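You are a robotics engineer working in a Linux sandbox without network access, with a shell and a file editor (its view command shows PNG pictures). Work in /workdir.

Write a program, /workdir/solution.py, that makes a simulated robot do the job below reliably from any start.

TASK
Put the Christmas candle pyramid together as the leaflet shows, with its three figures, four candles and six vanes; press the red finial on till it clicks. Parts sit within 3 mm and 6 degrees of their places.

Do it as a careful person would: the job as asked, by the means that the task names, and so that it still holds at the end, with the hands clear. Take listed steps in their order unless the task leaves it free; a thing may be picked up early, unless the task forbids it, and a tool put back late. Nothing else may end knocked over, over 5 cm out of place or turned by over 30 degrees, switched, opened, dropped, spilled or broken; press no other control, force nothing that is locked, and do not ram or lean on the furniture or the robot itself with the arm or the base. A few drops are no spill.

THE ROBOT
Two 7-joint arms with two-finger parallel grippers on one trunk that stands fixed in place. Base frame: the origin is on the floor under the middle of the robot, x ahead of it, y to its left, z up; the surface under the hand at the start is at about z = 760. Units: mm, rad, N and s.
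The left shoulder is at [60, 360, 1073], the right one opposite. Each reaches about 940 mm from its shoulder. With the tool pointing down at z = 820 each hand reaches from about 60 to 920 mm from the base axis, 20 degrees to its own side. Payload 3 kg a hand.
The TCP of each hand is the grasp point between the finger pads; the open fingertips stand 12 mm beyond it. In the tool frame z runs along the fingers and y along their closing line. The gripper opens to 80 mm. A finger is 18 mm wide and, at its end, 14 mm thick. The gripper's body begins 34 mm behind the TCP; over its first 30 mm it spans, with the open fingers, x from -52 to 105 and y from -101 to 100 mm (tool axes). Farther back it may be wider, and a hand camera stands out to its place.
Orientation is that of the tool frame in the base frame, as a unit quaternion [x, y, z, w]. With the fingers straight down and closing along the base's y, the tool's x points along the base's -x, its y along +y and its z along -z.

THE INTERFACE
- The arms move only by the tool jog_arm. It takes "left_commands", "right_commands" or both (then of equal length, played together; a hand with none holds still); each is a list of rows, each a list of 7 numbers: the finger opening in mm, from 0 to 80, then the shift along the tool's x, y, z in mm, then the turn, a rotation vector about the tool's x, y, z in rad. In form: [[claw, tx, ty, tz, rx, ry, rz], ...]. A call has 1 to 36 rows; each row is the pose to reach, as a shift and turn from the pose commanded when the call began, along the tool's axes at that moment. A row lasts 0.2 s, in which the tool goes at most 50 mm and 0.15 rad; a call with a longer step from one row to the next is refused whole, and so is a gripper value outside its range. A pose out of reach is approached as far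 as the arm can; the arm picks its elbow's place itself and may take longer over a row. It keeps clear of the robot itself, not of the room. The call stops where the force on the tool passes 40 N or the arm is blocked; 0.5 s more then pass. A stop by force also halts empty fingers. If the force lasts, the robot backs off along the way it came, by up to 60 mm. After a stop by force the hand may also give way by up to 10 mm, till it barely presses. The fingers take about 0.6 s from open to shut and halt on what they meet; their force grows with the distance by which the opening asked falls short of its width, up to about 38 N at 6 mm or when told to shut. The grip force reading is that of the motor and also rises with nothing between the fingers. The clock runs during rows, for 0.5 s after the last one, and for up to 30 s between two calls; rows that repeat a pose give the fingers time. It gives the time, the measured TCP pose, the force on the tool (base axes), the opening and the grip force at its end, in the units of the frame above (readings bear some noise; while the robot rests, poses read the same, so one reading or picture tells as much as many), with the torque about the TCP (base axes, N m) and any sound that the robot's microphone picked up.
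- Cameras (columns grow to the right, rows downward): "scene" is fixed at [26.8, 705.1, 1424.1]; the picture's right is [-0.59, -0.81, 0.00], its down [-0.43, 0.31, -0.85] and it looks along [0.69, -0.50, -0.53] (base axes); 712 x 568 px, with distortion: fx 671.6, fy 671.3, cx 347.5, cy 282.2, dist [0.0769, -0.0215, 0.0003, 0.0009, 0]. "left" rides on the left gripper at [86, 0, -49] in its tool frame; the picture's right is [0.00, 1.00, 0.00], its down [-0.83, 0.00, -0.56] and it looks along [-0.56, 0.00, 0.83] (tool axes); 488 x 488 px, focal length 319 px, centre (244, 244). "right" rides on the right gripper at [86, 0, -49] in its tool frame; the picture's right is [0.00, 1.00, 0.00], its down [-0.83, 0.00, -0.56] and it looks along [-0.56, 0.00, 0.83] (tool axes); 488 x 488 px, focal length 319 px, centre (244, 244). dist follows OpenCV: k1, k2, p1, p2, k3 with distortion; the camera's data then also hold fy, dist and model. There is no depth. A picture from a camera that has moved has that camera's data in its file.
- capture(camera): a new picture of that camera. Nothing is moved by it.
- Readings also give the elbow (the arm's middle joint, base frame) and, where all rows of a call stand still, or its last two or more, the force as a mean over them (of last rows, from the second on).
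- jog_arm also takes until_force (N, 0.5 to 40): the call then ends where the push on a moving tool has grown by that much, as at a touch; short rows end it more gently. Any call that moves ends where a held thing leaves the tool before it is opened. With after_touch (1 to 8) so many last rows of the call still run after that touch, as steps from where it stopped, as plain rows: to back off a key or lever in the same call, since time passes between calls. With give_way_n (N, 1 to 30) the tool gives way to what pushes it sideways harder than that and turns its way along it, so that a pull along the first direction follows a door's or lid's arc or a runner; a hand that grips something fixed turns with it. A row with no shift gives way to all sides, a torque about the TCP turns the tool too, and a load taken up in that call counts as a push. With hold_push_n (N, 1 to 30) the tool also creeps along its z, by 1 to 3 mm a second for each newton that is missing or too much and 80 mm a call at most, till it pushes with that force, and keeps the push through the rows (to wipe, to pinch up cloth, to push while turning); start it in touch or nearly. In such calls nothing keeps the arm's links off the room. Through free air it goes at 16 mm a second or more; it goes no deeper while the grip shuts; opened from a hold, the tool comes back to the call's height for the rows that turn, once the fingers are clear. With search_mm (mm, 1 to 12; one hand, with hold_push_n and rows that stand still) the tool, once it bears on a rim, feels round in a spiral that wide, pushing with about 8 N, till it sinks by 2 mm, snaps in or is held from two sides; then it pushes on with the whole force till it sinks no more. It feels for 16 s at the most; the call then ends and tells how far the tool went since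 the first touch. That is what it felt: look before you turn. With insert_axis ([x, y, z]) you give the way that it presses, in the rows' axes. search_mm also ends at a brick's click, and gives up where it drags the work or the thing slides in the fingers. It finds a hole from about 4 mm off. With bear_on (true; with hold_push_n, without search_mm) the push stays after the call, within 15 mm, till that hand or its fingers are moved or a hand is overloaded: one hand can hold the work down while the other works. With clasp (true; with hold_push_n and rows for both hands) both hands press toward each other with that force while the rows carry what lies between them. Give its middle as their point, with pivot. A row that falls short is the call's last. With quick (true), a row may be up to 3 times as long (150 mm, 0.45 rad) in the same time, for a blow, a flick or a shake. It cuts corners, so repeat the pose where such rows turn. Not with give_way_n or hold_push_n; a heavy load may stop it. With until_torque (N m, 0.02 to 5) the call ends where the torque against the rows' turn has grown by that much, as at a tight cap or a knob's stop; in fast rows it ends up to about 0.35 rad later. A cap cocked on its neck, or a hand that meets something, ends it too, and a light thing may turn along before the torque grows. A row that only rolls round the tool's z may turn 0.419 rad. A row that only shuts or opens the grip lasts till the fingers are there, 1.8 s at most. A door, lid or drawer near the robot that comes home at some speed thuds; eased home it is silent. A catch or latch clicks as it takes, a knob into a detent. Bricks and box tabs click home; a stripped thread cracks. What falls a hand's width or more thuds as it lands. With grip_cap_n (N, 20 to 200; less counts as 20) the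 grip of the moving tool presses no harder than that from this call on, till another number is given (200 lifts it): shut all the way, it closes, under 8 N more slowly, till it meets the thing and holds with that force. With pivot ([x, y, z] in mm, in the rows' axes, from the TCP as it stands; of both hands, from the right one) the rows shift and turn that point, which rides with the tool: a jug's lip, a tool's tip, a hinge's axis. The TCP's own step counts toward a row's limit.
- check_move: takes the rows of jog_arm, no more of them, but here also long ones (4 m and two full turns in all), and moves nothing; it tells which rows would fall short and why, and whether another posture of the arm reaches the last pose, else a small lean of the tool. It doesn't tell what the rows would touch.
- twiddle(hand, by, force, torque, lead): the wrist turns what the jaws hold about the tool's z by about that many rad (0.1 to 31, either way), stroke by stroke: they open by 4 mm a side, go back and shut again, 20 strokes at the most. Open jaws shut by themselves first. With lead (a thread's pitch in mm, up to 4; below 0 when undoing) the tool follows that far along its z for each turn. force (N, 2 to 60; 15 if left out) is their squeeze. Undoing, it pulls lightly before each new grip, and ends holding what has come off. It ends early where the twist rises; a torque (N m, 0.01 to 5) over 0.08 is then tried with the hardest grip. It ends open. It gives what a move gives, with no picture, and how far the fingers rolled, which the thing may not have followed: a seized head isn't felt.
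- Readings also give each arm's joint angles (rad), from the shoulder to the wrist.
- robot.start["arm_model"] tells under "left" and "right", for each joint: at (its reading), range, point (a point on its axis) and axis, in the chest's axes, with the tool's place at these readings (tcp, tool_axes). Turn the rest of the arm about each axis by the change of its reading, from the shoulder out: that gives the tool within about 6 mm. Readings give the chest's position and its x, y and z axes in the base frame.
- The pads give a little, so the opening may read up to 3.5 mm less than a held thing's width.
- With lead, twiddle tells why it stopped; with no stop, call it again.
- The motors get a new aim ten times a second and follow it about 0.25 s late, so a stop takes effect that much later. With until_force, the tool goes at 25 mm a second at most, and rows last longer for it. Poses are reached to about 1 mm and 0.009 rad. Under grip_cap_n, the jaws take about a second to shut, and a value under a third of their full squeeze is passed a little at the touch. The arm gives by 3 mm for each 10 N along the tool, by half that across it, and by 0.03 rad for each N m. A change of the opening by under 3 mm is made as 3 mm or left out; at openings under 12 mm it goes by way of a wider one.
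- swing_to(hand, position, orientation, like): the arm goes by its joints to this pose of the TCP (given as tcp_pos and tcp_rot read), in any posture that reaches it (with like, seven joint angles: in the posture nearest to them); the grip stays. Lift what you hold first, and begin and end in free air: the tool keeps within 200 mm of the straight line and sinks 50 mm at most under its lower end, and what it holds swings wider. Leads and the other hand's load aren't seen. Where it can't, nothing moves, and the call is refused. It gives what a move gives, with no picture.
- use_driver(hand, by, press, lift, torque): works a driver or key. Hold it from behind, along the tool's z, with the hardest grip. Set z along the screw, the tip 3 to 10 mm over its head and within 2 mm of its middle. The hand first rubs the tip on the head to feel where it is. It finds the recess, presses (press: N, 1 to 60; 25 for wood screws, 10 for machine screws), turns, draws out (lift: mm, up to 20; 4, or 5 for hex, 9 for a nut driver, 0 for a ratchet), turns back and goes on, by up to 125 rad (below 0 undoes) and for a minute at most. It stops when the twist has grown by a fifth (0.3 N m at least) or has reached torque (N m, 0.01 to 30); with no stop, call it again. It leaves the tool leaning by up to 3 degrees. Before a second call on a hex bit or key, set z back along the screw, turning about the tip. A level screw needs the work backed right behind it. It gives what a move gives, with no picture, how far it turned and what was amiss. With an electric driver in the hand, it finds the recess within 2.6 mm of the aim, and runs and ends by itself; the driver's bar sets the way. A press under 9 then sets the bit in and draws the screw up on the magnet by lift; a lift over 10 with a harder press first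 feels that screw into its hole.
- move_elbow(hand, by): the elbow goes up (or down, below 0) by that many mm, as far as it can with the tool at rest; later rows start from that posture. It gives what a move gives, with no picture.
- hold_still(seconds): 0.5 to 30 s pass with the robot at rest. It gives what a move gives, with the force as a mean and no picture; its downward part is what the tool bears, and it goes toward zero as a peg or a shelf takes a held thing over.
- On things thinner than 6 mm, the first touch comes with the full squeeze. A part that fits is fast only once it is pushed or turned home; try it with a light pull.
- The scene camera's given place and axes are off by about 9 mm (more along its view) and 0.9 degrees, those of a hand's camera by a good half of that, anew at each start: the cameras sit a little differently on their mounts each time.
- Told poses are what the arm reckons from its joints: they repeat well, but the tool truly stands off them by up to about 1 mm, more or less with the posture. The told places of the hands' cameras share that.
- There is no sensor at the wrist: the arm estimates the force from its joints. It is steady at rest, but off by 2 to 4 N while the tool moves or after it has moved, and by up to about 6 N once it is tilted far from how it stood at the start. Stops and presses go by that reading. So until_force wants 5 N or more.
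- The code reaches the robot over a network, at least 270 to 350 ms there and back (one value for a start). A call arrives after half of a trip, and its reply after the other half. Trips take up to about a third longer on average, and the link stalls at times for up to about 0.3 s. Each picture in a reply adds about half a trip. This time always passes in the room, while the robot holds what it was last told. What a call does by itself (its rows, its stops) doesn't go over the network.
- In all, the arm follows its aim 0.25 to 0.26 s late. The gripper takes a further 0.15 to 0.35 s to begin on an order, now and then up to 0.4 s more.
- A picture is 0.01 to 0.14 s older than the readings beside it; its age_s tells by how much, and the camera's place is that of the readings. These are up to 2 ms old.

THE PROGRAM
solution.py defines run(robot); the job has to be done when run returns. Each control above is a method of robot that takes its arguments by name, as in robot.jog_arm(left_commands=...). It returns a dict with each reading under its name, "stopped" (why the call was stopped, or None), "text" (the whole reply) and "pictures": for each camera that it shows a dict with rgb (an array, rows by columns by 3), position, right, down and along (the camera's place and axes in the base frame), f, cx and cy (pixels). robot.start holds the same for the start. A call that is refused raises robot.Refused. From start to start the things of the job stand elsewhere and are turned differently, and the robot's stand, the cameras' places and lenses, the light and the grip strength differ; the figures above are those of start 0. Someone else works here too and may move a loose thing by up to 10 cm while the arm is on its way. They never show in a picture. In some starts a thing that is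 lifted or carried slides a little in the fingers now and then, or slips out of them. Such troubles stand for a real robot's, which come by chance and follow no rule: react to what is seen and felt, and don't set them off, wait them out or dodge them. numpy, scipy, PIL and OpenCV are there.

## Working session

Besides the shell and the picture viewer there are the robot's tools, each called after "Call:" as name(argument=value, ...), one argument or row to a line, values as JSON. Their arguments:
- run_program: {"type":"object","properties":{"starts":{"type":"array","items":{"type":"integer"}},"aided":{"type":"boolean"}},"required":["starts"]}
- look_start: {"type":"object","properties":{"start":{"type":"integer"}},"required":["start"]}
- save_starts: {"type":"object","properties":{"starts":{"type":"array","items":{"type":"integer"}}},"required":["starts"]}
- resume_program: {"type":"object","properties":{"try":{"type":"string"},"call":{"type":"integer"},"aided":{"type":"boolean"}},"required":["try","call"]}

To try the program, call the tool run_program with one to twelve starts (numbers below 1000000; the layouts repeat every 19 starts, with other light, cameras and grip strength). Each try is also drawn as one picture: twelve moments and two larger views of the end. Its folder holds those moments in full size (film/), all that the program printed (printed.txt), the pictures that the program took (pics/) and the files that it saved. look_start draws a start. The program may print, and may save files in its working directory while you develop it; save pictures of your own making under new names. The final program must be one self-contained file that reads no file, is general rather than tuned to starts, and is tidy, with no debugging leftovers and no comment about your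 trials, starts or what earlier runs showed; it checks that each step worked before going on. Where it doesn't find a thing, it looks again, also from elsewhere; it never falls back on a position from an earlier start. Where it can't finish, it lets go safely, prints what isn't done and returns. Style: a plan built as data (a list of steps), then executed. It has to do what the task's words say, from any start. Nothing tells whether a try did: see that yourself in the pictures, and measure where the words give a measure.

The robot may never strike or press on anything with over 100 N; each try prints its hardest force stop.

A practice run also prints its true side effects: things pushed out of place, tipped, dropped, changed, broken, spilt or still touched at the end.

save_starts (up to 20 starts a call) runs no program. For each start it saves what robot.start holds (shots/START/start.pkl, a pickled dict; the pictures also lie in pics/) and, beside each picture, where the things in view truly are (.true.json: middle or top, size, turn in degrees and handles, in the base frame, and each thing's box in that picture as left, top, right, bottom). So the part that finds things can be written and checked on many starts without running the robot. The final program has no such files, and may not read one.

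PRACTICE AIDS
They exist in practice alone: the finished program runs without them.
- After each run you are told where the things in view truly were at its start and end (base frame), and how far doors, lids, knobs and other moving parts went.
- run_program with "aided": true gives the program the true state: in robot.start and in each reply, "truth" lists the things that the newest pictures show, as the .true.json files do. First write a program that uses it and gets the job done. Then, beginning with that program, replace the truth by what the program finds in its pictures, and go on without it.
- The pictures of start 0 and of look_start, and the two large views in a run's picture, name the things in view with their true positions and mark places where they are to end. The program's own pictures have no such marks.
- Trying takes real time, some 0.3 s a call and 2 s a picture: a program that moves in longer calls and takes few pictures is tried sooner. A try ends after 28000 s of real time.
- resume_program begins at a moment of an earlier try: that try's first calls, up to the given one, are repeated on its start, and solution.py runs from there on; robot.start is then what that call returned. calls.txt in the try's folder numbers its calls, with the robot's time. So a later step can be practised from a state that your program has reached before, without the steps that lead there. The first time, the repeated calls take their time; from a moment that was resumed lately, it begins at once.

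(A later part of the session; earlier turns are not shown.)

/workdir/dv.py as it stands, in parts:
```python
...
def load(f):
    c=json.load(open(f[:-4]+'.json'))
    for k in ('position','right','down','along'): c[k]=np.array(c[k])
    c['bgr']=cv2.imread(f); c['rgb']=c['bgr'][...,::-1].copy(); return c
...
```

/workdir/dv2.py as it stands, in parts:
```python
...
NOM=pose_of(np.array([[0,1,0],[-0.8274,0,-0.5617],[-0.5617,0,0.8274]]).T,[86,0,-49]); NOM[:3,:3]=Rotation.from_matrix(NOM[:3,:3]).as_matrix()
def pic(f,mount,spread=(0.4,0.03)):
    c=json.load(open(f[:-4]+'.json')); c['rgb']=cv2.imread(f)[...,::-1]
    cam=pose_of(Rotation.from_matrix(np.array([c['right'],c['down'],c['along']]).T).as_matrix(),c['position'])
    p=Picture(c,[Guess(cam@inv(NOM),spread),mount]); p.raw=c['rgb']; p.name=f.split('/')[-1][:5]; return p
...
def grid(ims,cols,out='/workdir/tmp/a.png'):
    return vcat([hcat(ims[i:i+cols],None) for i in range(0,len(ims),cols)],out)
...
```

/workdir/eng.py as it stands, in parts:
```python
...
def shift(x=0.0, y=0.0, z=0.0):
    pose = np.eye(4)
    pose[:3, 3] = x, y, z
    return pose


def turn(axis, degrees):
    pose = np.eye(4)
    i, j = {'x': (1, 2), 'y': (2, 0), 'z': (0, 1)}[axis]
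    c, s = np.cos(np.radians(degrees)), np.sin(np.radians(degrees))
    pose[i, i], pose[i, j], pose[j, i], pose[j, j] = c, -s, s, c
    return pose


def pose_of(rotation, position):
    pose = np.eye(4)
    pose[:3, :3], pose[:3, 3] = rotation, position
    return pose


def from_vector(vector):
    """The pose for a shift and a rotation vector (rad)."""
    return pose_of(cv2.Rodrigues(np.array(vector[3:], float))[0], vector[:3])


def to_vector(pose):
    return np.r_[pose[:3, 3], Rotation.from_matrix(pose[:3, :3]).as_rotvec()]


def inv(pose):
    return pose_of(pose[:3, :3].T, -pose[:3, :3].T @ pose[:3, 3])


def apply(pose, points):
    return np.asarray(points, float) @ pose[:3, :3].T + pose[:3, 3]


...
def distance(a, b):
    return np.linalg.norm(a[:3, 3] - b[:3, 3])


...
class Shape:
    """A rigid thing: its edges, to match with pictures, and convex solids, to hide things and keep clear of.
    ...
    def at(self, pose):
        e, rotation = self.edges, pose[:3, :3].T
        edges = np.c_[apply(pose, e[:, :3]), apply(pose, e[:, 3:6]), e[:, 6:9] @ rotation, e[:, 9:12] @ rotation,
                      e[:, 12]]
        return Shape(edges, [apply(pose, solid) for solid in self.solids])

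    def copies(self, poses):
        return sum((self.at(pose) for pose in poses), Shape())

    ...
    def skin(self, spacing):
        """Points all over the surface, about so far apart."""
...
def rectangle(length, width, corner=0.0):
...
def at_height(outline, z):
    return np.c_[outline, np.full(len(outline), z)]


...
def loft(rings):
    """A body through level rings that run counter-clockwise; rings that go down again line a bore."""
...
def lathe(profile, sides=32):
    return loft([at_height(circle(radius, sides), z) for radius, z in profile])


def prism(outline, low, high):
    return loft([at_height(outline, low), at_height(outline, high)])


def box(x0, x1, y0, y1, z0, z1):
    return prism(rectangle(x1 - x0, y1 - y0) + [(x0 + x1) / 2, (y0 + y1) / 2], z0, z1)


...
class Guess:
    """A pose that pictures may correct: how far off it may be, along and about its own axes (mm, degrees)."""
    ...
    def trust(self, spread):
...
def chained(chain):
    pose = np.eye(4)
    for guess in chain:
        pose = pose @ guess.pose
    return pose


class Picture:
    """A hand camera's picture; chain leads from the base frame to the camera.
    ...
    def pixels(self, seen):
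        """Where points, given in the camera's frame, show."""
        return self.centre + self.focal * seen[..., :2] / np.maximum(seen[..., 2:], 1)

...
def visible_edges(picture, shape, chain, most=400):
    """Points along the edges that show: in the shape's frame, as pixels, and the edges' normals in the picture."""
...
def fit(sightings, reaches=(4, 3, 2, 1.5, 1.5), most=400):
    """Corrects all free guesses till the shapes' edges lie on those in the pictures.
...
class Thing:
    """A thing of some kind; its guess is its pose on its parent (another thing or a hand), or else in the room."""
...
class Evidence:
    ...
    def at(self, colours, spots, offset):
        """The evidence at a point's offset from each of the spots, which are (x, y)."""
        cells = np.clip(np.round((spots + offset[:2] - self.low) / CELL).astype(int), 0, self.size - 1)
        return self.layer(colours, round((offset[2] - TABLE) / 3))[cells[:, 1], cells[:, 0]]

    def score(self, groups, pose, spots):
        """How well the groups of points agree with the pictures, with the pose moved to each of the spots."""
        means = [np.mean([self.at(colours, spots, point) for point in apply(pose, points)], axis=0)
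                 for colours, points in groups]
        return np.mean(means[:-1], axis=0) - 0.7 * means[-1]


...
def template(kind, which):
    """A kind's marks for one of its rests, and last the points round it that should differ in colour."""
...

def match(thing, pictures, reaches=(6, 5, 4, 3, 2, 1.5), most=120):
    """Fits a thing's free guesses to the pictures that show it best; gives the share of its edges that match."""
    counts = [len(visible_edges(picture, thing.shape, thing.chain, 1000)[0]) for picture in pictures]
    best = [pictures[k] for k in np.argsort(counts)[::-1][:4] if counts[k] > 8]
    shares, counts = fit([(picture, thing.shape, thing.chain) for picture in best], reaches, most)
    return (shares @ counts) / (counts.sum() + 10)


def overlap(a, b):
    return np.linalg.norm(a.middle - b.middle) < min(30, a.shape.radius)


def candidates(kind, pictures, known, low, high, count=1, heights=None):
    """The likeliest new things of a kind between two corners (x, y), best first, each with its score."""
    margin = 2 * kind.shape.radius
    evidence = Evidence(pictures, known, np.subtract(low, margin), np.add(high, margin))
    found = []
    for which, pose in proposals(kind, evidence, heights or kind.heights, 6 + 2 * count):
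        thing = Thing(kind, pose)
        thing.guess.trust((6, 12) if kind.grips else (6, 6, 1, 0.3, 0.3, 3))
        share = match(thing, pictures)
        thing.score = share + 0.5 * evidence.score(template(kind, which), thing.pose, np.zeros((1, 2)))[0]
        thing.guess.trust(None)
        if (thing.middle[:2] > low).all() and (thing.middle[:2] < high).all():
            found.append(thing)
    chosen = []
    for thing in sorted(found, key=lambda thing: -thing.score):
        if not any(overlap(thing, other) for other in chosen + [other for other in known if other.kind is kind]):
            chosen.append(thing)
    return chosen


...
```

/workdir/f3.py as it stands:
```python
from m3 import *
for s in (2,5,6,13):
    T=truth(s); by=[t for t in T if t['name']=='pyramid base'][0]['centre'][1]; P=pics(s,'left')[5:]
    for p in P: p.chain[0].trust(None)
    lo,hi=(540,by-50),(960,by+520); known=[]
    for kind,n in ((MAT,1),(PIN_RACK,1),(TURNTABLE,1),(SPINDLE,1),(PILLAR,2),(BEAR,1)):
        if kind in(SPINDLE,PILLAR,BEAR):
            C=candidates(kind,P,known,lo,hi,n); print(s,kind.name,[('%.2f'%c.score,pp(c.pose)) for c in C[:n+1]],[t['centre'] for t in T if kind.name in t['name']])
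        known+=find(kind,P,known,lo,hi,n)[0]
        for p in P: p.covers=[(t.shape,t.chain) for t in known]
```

```bash
cd /workdir; python - <<'E'
s=open('/workdir/src/d_find.py').read()
a=s.index("def match("); b=s.index("def overlap")
s=s[:a]+'''def match(shape, chain, pictures, reaches=(6, 5, 4, 3, 2, 1.5), most=120):
    """Fits the free guesses of a shape's chain to the pictures that show it best; gives the share that matches."""
    counts = [len(visible_edges(picture, shape, chain, 1000)[0]) for picture in pictures]
    best = [pictures[k] for k in np.argsort(counts)[::-1][:5] if counts[k] > 8]
    shares, counts = fit([(picture, shape, chain) for picture in best], reaches, most)
    return (shares @ counts) / (counts.sum() + 10)


def settle(kind, pose, pictures):
    """Fits a thing first as resting level, then as free to lean; gives its pose and the share that matches."""
    middle = shift(*apply(pose, kind.shape.middle))
    chain = [Guess(middle, (8, 8, 2, 3, 3, 12)), Guess(inv(middle) @ pose)]
    share = match(kind.shape, chain, pictures, (7, 6, 5, 4))
    if share > 0.08:
        chain[0].trust((4, 8) if kind.grips else (4, 4, 1, 0.3, 0.3, 3))
        share = match(kind.shape, chain, pictures, (4, 3, 2, 1.5))
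    return chained(chain), share


'''+s[b:]
s=s.replace('''        thing = Thing(kind, pose)
        thing.guess.trust((6, 12) if kind.grips else (6, 6, 1, 0.3, 0.3, 3))
        share = match(thing, pictures)
        thing.score = share + 0.5 * evidence.score(template(kind, which), thing.pose, np.zeros((1, 2)))[0]
        thing.guess.trust(None)
''','''        pose, share = settle(kind, pose, pictures)
        thing = Thing(kind, pose)
        thing.score = share + 0.5 * evidence.score(template(kind, which), pose, np.zeros((1, 2)))[0]
''')
open('/workdir/src/d_find.py','w').write(s)
E
cat > src/e_arm.py <<'E'
# ---------------------------------------------------------------- an arm: its joints, its hand and its camera

SHOULDER = np.array([60.0, -360.0, 1073.0])
LOWEST = np.array([-2.862, -1.728, -2.862, 0.105, -2.862, -0.576, -3.648])
HIGHEST = np.array([2.862, 1.728, 2.862, 3.037, 2.862, 3.124, 2.077])
STRETCHED = 719.0
DOWN = turn('y', 180)
CAMERA = shift(86, 0, -49) @ turn('y', -34.17) @ turn('z', 90)


def mirror(side):
    """The left arm is reckoned as the mirror image of the right one."""
    return np.array([1, -1 if side == 'left' else 1, 1, 1.0])


def links(side, joints):
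    """The tool's pose at these joint angles, and balls round the arm (their centres and radii)."""
    q, flip = np.degrees(joints), mirror(side)
    elbow = shift(*SHOULDER) @ turn('z', q[0]) @ turn('y', q[1]) @ turn('z', q[2]) @ shift(82.5, 0, 316)
    wrist = elbow @ turn('y', q[3]) @ shift(-82.5, 0, 384) @ turn('z', q[4])
    flange = wrist @ turn('y', q[5]) @ shift(-88)
    balls = [(elbow, (0, -35, 0), 75), (elbow, (0, 35, 0), 75), (wrist, (0, 0, -290), 65), (wrist, (0, 0, -200), 70),
             (wrist, (0, -55, -110), 55), (wrist, (0, 55, -110), 55), (wrist, (0, -65, 0), 62), (wrist, (0, 65, 0), 62),
             (wrist, (0, 0, 0), 62), (flange, (30, 0, 0), 55), (flange, (0, 0, -15), 55), (flange, (0, 0, 35), 50)]
    centres = np.array([apply(pose, point) for pose, point, _ in balls]) * flip[:3]
    return (flange @ shift(0, 0, 207) @ turn('z', q[6])) * np.outer(flip, flip), centres, np.array([b[2] for b in balls])


def postures(side, tools, near=None, samples=72):
    """For each tool pose the easiest joint angles, or those nearest to the given ones, and their cost (inf if none)."""
    tools = np.reshape(tools, (-1, 1, 4, 4)) * np.outer(mirror(side), mirror(side))
    rolls = np.linspace(LOWEST[6], HIGHEST[6], samples) if near is None else near[6] + np.linspace(-0.9, 0.9, 121)
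    q7, branch = np.tile(rolls, 2), np.repeat([1.0, -1.0], len(rolls))

    def mix(angle, a, b):
        return np.cos(angle)[..., None] * a + np.sin(angle)[..., None] * b

    def dot(a, b):
        return (a * b).sum(-1)

    x7, y7, z6, tcp = (tools[..., :3, k] for k in range(4))
    x6, y6 = mix(q7, x7, -y7), mix(q7, y7, x7)
    wrist = tcp - 207 * z6 + 88 * x6 - SHOULDER
    span, upper, lower = np.linalg.norm(wrist, axis=-1), np.hypot(82.5, 316), np.hypot(82.5, 384)
    with np.errstate(invalid='ignore', divide='ignore'):
        q4 = (np.arccos((span ** 2 - upper ** 2 - lower ** 2) / (2 * upper * lower))
              + np.arctan2(82.5, 316) + np.arctan2(82.5, 384))
        across, onward = -82.5 + 82.5 * np.cos(q4) - 316 * np.sin(q4), 384 + 82.5 * np.sin(q4) + 316 * np.cos(q4)
        a, b = dot(wrist, z6), -dot(wrist, x6)
        q6 = np.arctan2(b, a) + branch * np.arccos(onward / np.hypot(a, b))
        z4 = mix(q6, z6, -x6)
        x4 = (wrist - onward[..., None] * z4) / across[..., None]
        y4, x3, z3 = np.cross(z4, x4), mix(q4, x4, z4), mix(q4, z4, -x4)
        q1, q2 = np.arctan2(z3[..., 1], z3[..., 0]), np.arccos(np.clip(z3[..., 2], -1, 1))
        q3, back = np.arctan2(y4[..., 2], -x3[..., 2]), np.abs(q1) > np.pi / 2
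        joints = np.stack([q1 - back * np.pi * np.sign(q1), np.where(back, -q2, q2), q3 - back * np.pi * np.sign(q3), q4,
                           np.arctan2(-dot(y6, x4), dot(y6, y4)), q6, q7 + 0 * q6], -1)
        spare = np.minimum(joints - LOWEST, HIGHEST - joints)
        elbow = SHOULDER + 316 * z3 + 82.5 * x3
        cost = ((0.12 / spare).sum(-1) + 12 / (STRETCHED - span) + 0.25 * joints[..., 2] ** 2
                + np.maximum(1150 - elbow[..., 2], 0) / 150 + np.maximum(elbow[..., 1] + 260, 0) / 80)
        cost = np.where((spare > 0.1).all(-1) & (span < STRETCHED - 5), cost, np.inf)
    rank = cost if near is None else np.where(np.isfinite(cost), 30 * ((joints - near) ** 2).sum(-1) + cost, np.inf)
    rows, best = np.arange(len(cost)), rank.argmin(1)
    return joints[rows, best], cost[rows, best]


def finger():
    """A finger whose pad's face lies at y = 0; only the edges of its tip are matched with pictures."""
    tip = np.vstack([rectangle(17.7, 34.2, 3.9)[:14] + (0, -5.1), [(-8.85, -5.1), (8.85, -5.1)]])
    pad = prism(tip, -14.1, 0).at(turn('x', 90))
    shank = [(x, y, z) for x in (-10.5, 10.5) for y, z in ((5, -5), (15, -5), (10, -22), (26, -22), (10, -35), (26, -35))]
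    return Shape([], pad.solids + [shank]), prism(tip, -9.2, 0).at(turn('x', 90))


FINGER, PAD = finger()
PALM = Shape([], (loft([at_height(rectangle(*size, 9), z) for size, z in (((62, 196), -100), ((47, 204), -72),
                                                                         ((40, 202), -34))])
                  + box(-52, -20, -15, 15, -72, -38) + box(-15, 15, -15, 15, -17, 13).at(CAMERA)
                  + box(-30, 30, -88, 88, -160, -100) + lathe([(45, -170), (45, -100)], 16)).solids
             + [[(x + dx, y, z + dz) for x, z in ((20, -80), (86, -49)) for dx, dz in ((0, -8), (0, 8)) for y in (-6, 6)]])


def finger_poses(opening):
    return [turn('z', angle) @ shift(0, opening / 2) for angle in (0, 180)]


@functools.lru_cache(maxsize=None)
def hand_shape(opening):
    return FINGER.copies(finger_poses(opening)) + PALM


@functools.lru_cache(maxsize=None)
def hand_points(opening, coarse=False):
    """Points over the hand, and the distance that each has to keep from things."""
    fingers = np.vstack([apply(pose, FINGER.skin(8 if coarse else 3.5)) for pose in finger_poses(opening)])
    palm = PALM.skin(16 if coarse else 8)
    return np.vstack([fingers, palm]), np.r_[np.where(fingers[:, 2] > -6, 0.6, 1.5), np.full(len(palm), 3.5)]


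class Trouble(Exception):
    """A step did not go as it should."""


class Arm:
    """One arm. Things that it holds have it as their parent."""

    def __init__(self, robot, side):
        self.robot, self.side = robot, side
        self.mount, self.cast, self.opening, self.held = Guess(CAMERA), (0, 0, 0), 80.0, None
        self.note(robot.start)
        self.aim = self.pose

    @property
    def pose(self):
        return self.chain[0].pose

    @property
    def shape(self):
        return hand_shape(round(self.width))

    def note(self, reply):
        def read(name):
            return np.array(reply[f'{self.side}_{name}'], float)

        self.chain = [Guess(pose_of(Rotation.from_quat(read('tcp_rot')).as_matrix(), read('tcp_pos')))]
        self.joints, self.force, self.width = read('joint angles'), read('force'), float(read('grip_width'))
        self.reply = reply

    def jog(self, poses, **options):
        """Runs through the poses, one a row; tells whether it was stopped on the way."""
        for first in range(0, len(poses), 36):
            part = poses[first:first + 36]
            rows = [[float(self.opening)] + to_vector(inv(self.aim) @ pose).tolist() for pose in part]
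            self.note(self.robot.jog_arm(**{f'{self.side}_commands': rows}, **options))
            self.aim = part[-1]
            if self.reply['stopped'] or distance(self.aim, self.pose) > 12:
                self.aim = self.pose
                return True
        return False

    def rows_to(self, target, step=30.0):
        whole = to_vector(inv(self.aim) @ target)
        count = int(max(np.linalg.norm(whole[:3]) / step, np.linalg.norm(whole[3:]) / min(0.12, step / 100))) + 1
        return [self.aim @ from_vector(whole * k / count) for k in range(1, count + 1)]

    def line(self, target, step=30.0):
        """Goes straight to a pose through free air."""
        if self.jog(self.rows_to(target, step), **({} if step > 6 else {'until_force': 14})):
            raise Trouble(f'the {self.side} hand was stopped: {self.reply["stopped"]}')

    def swing(self, joints, tool):
        self.note(self.robot.swing_to(hand=self.side, position=tool[:3, 3].tolist(), like=joints.tolist(),
                                      orientation=Rotation.from_matrix(tool[:3, :3]).as_quat().tolist()))
        self.aim = tool if distance(tool, self.pose) < 5 else self.pose
        if self.aim is not tool or self.reply['stopped']:
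            raise Trouble(f'the {self.side} arm did not arrive: {self.reply["stopped"]}')

    def set_opening(self, opening, **options):
        self.opening = opening
        self.jog([self.aim] * 2, **options)

    def picture(self, data=None):
        """Takes a picture, or takes in one that came with the readings; it tells the tool's pose more finely."""
        data = data or self.robot.capture(camera=self.side)['pictures'][self.side]
        axes = Rotation.from_matrix(np.c_[data['right'], data['down'], data['along']]).as_matrix()
        self.chain[0].pose = pose_of(axes, data['position']) @ inv(CAMERA)
        return Picture(data, self.chain + [self.mount], cast=self.cast)
E
cat src/a_geom.py src/b_fit.py src/c_parts.py src/d_find.py src/e_arm.py > eng.py; python f3.py | cut -c1-200; cat > t1.py <<'E'
from dv2 import *
import time
print(NOM-CAMERA)
rng=np.random.default_rng(0)
T=np.array([shift(rng.uniform(550,850),rng.uniform(-300,300),rng.uniform(800,1000))@turn('z',rng.uniform(0,360))@turn('y',rng.uniform(-60,60))@DOWN for k in range(1400)])
for side in('left','right'):
    t=time.time(); q,c=postures(side,T); print(time.time()-t,np.isfinite(c).mean(),np.percentile(c[np.isfinite(c)],[5,25,50,75,95]))
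    print(max(abs(links(side,q[k])[0]-T[k]).max() for k in np.where(np.isfinite(c))[0]))
t=time.time(); print(len(hand_points(20)[0]),len(hand_points(20,True)[0]),time.time()-t)
# overlay the hand model on run 010 pictures
m=pickle.load(open('tmp/m0.pkl','rb')); ims=[]
for a,b,g in (('038_left','039_right',19),('039_right','038_left',10),('027_left','028_right',12)):
    p=pic(f'runs/010_start0/pics/{a}.png',Guess(m['right' in a])); o=pic(f'runs/010_start0/pics/{b}.png',Guess(m['right' in b]))
    im=np.ascontiguousarray(p.raw[...,::-1]).copy()
    for sol in hand_shape(g).solids:
        seen=apply(inv(p.pose)@o.chain[0].pose,sol)
        if seen[:,2].min()>10: cv2.polylines(im,[cv2.convexHull(p.pixels(seen).round().astype('i4'))],True,(0,255,0),1)
    ims.append(im)
grid(ims,3)
E
python t1.py
```

```text
2 spindle [('0.95', '[847.14 513.08 766.68] yaw 12.6 tilt 1.3'), ('0.38', '[548.81 319.63 759.2 ] yaw 6.2 tilt 2.6')] [[848.0, 513.0, 874.0]]
2 pillar [('0.67', '[848.88 468.79 772.99] yaw 8.9 tilt 0.4'), ('0.46', '[853.18 558.06 774.24] yaw -168.7 tilt 93.3'), ('0.43', '[577.06 100.79 760.95] yaw 7.8 tilt 2.3')] [[848.0, 557.0, 849.0], [84
2 bear [('0.89', '[598.74 349.72 760.41] yaw 56.3 tilt 0.8'), ('0.43', '[576.17  80.26 783.63] yaw 159.3 tilt 101.6')] [[600.0, 351.0, 776.0]]
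5 spindle [('1.00', '[847.64 512.65 769.56] yaw 1.3 tilt 0.2'), ('0.43', '[545.71 322.61 763.57] yaw -0.7 tilt 4.4')] [[848.0, 513.0, 874.0]]
5 pillar [('0.86', '[848.46 557.07 773.32] yaw 5.5 tilt 0.2'), ('0.81', '[848.35 468.86 773.19] yaw -1.4 tilt 0.1'), ('0.36', '[548.4  151.84 759.75] yaw 8.3 tilt 4.6')] [[848.0, 557.0, 849.0], [848.0
5 bear [('0.88', '[568.91 332.34 762.1 ] yaw -140.2 tilt 0.7'), ('0.39', '[686.04  56.21 784.71] yaw -15.6 tilt 105.1')] [[568.0, 331.0, 776.0]]
6 spindle [('0.50', '[887.7  413.62 773.47] yaw -10.0 tilt 7.4'), ('0.43', '[547.42 207.16 769.34] yaw -0.5 tilt 2.1')] [[848.0, 413.0, 874.0]]
6 pillar [('0.76', '[848.56 369.25 773.02] yaw -0.1 tilt 0.3'), ('0.76', '[849.02 457.92 772.63] yaw 3.2 tilt 0.4'), ('0.37', '[544.09  41.46 760.16] yaw 6.6 tilt 6.7')] [[848.0, 457.0, 849.0], [848.0
6 bear [('0.90', '[749.07 347.53 771.21] yaw 101.9 tilt 0.9'), ('0.54', '[573.6  340.66 773.11] yaw 69.0 tilt 100.0')] [[749.0, 348.0, 786.0]]
13 spindle [('0.94', '[846.95 412.9  764.89] yaw 12.7 tilt 1.8'), ('0.59', '[1061.63  412.53  778.15] yaw 173.5 tilt 89.4')] [[848.0, 413.0, 874.0]]
13 pillar [('0.68', '[849.38 457.69 772.64] yaw 4.4 tilt 0.6'), ('0.63', '[849.05 369.05 772.67] yaw 10.6 tilt 0.5'), ('0.39', '[549.24  64.73 759.77] yaw 9.1 tilt 3.9')] [[848.0, 457.0, 849.0], [848.
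13 bear [('0.88', '[785.6  394.26 770.7 ] yaw 81.2 tilt 1.3'), ('0.45', '[702.01  72.11 787.34] yaw -110.6 tilt 111.1')] [[785.0, 395.0, 786.0]]
[[-0.  0. -0.  0.]
 [-0. -0.  0.  0.]
 [-0. -0. -0.  0.]
 [ 0.  0.  0.  0.]]
0.1262986660003662 0.5864285714285714 [0.56 0.65 0.84 1.35 3.3 ]
5.6843418860808015e-12
0.12174057960510254 0.6078571428571429 [0.56 0.65 0.83 1.3  2.89]
1.1254996934439987e-11
2591 562 0.14724278450012207
```

View /workdir/tmp/a.png

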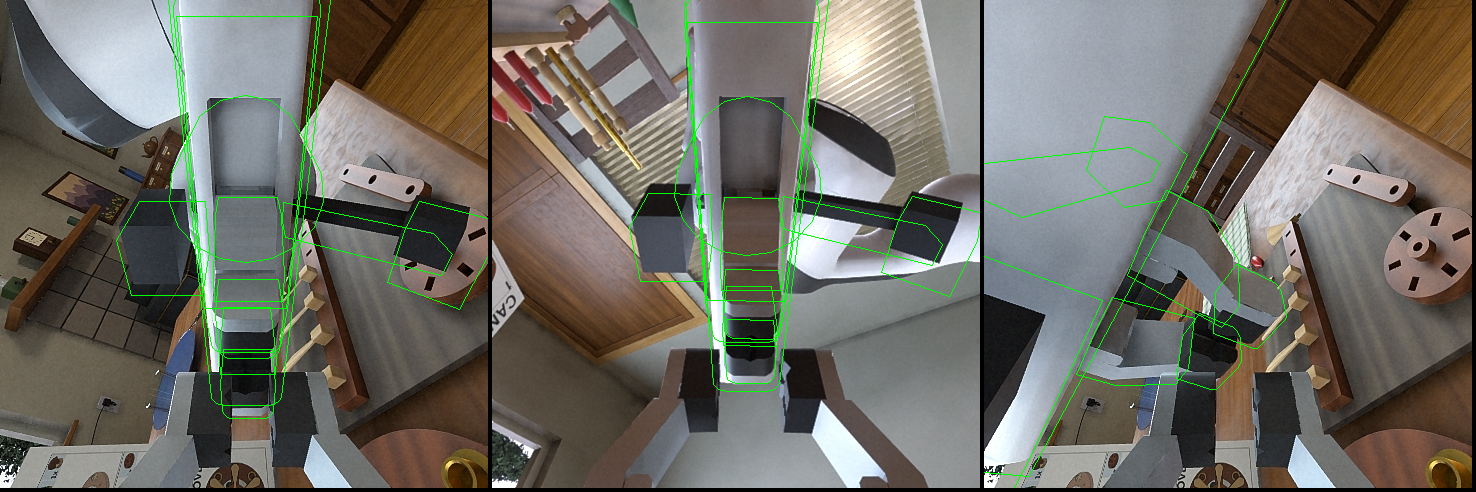

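```bash
cd /workdir; cat > t2.py <<'E'
from dv2 import *
m=pickle.load(open('tmp/m0.pkl','rb')); ims=[]
for k in m: print(to_vector(inv(NOM)@k))
for a,b,g,g2 in (('038_left','039_right',19,10),('039_right','038_left',10,19)):
    p=pic(f'runs/010_start0/pics/{a}.png',Guess(m['right' in a])); o=pic(f'runs/010_start0/pics/{b}.png',Guess(m['right' in b]))
    print(p.chain[0].pose[:3,3])
    im=cv2.resize(np.ascontiguousarray(p.raw[...,::-1]),None,fx=2,fy=2)
    for T,gg,col in ((o.chain[0].pose,g,(0,255,0)),(p.chain[0].pose,g2,(0,255,255))):
      for sol in FINGER.copies(finger_poses(gg)).solids[::2]:
        seen=apply(inv(p.pose)@T,sol)
        if seen[:,2].min()>10: cv2.polylines(im,[cv2.convexHull((p.pixels(seen)*2+.5).round().astype('i4'))],True,col,1)
    ims.append(im[500:,250:750])
grid(ims,3)
E
python t2.py; grep -n "grip_width" runs/010_start0/printed.txt | head -3; tail -12 runs/010_start0/calls.txt | cut -c1-150
```

```text
[-2.03 -4.2   8.9  -0.    0.    0.  ]
[-3.02  0.3  -1.81  0.   -0.01 -0.  ]
[649.49  91.08 970.12]
[650.68  63.26 970.02]
7:left_grip_width: 79.9
15:right_grip_width: 79.9
27 36.7 s jog_arm
28 37.9 s jog_arm
29 38.9 s jog_arm
30 40.0 s jog_arm
31 40.4 s capture
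32 40.9 s capture
33 41.4 s capture
34 43.0 s jog_arm
35 46.9 s swing_to
36 51.2 s swing_to
37 53.0 s jog_arm
38 58.0 s swing_to
```

View /workdir/tmp/a.png

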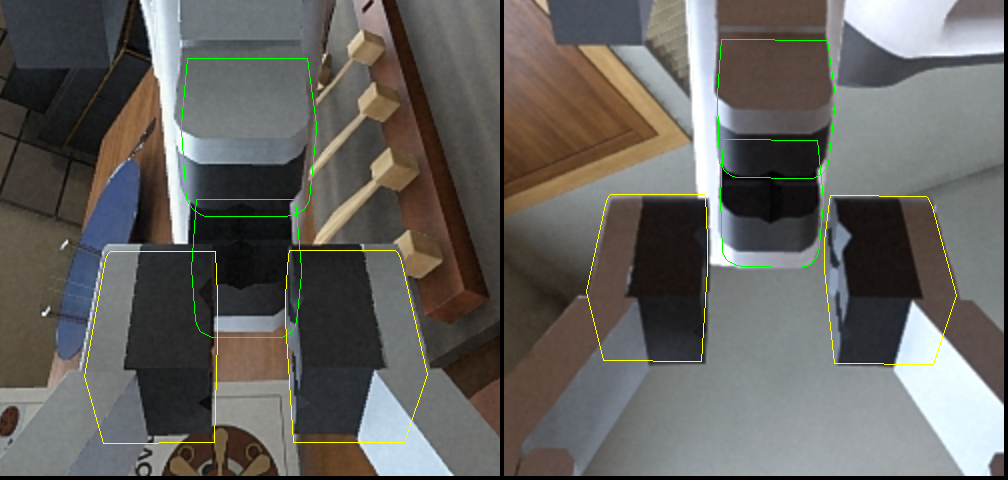

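```bash
cd /workdir; ls; wc -l src/*.py
```

```text
ba.py
c1.py
c2.py
c3.py
c4.py
c5.py
c6.py
dv.py
dv2.py
eng.py
f1.py
f2.py
f3.py
m1.py
m2.py
m3.py
m4.py
pics
runs
shots
solution.py
src
start0
t1.py
t2.py
tmp
tools_montage.py
  203 src/a_geom.py
  161 src/b_fit.py
   37 src/base0.py
  169 src/c_parts.py
  194 src/d_find.py
   23 src/e1.py
   46 src/e2.py
  168 src/e_arm.py
   38 src/kin.py
 1039 total
```

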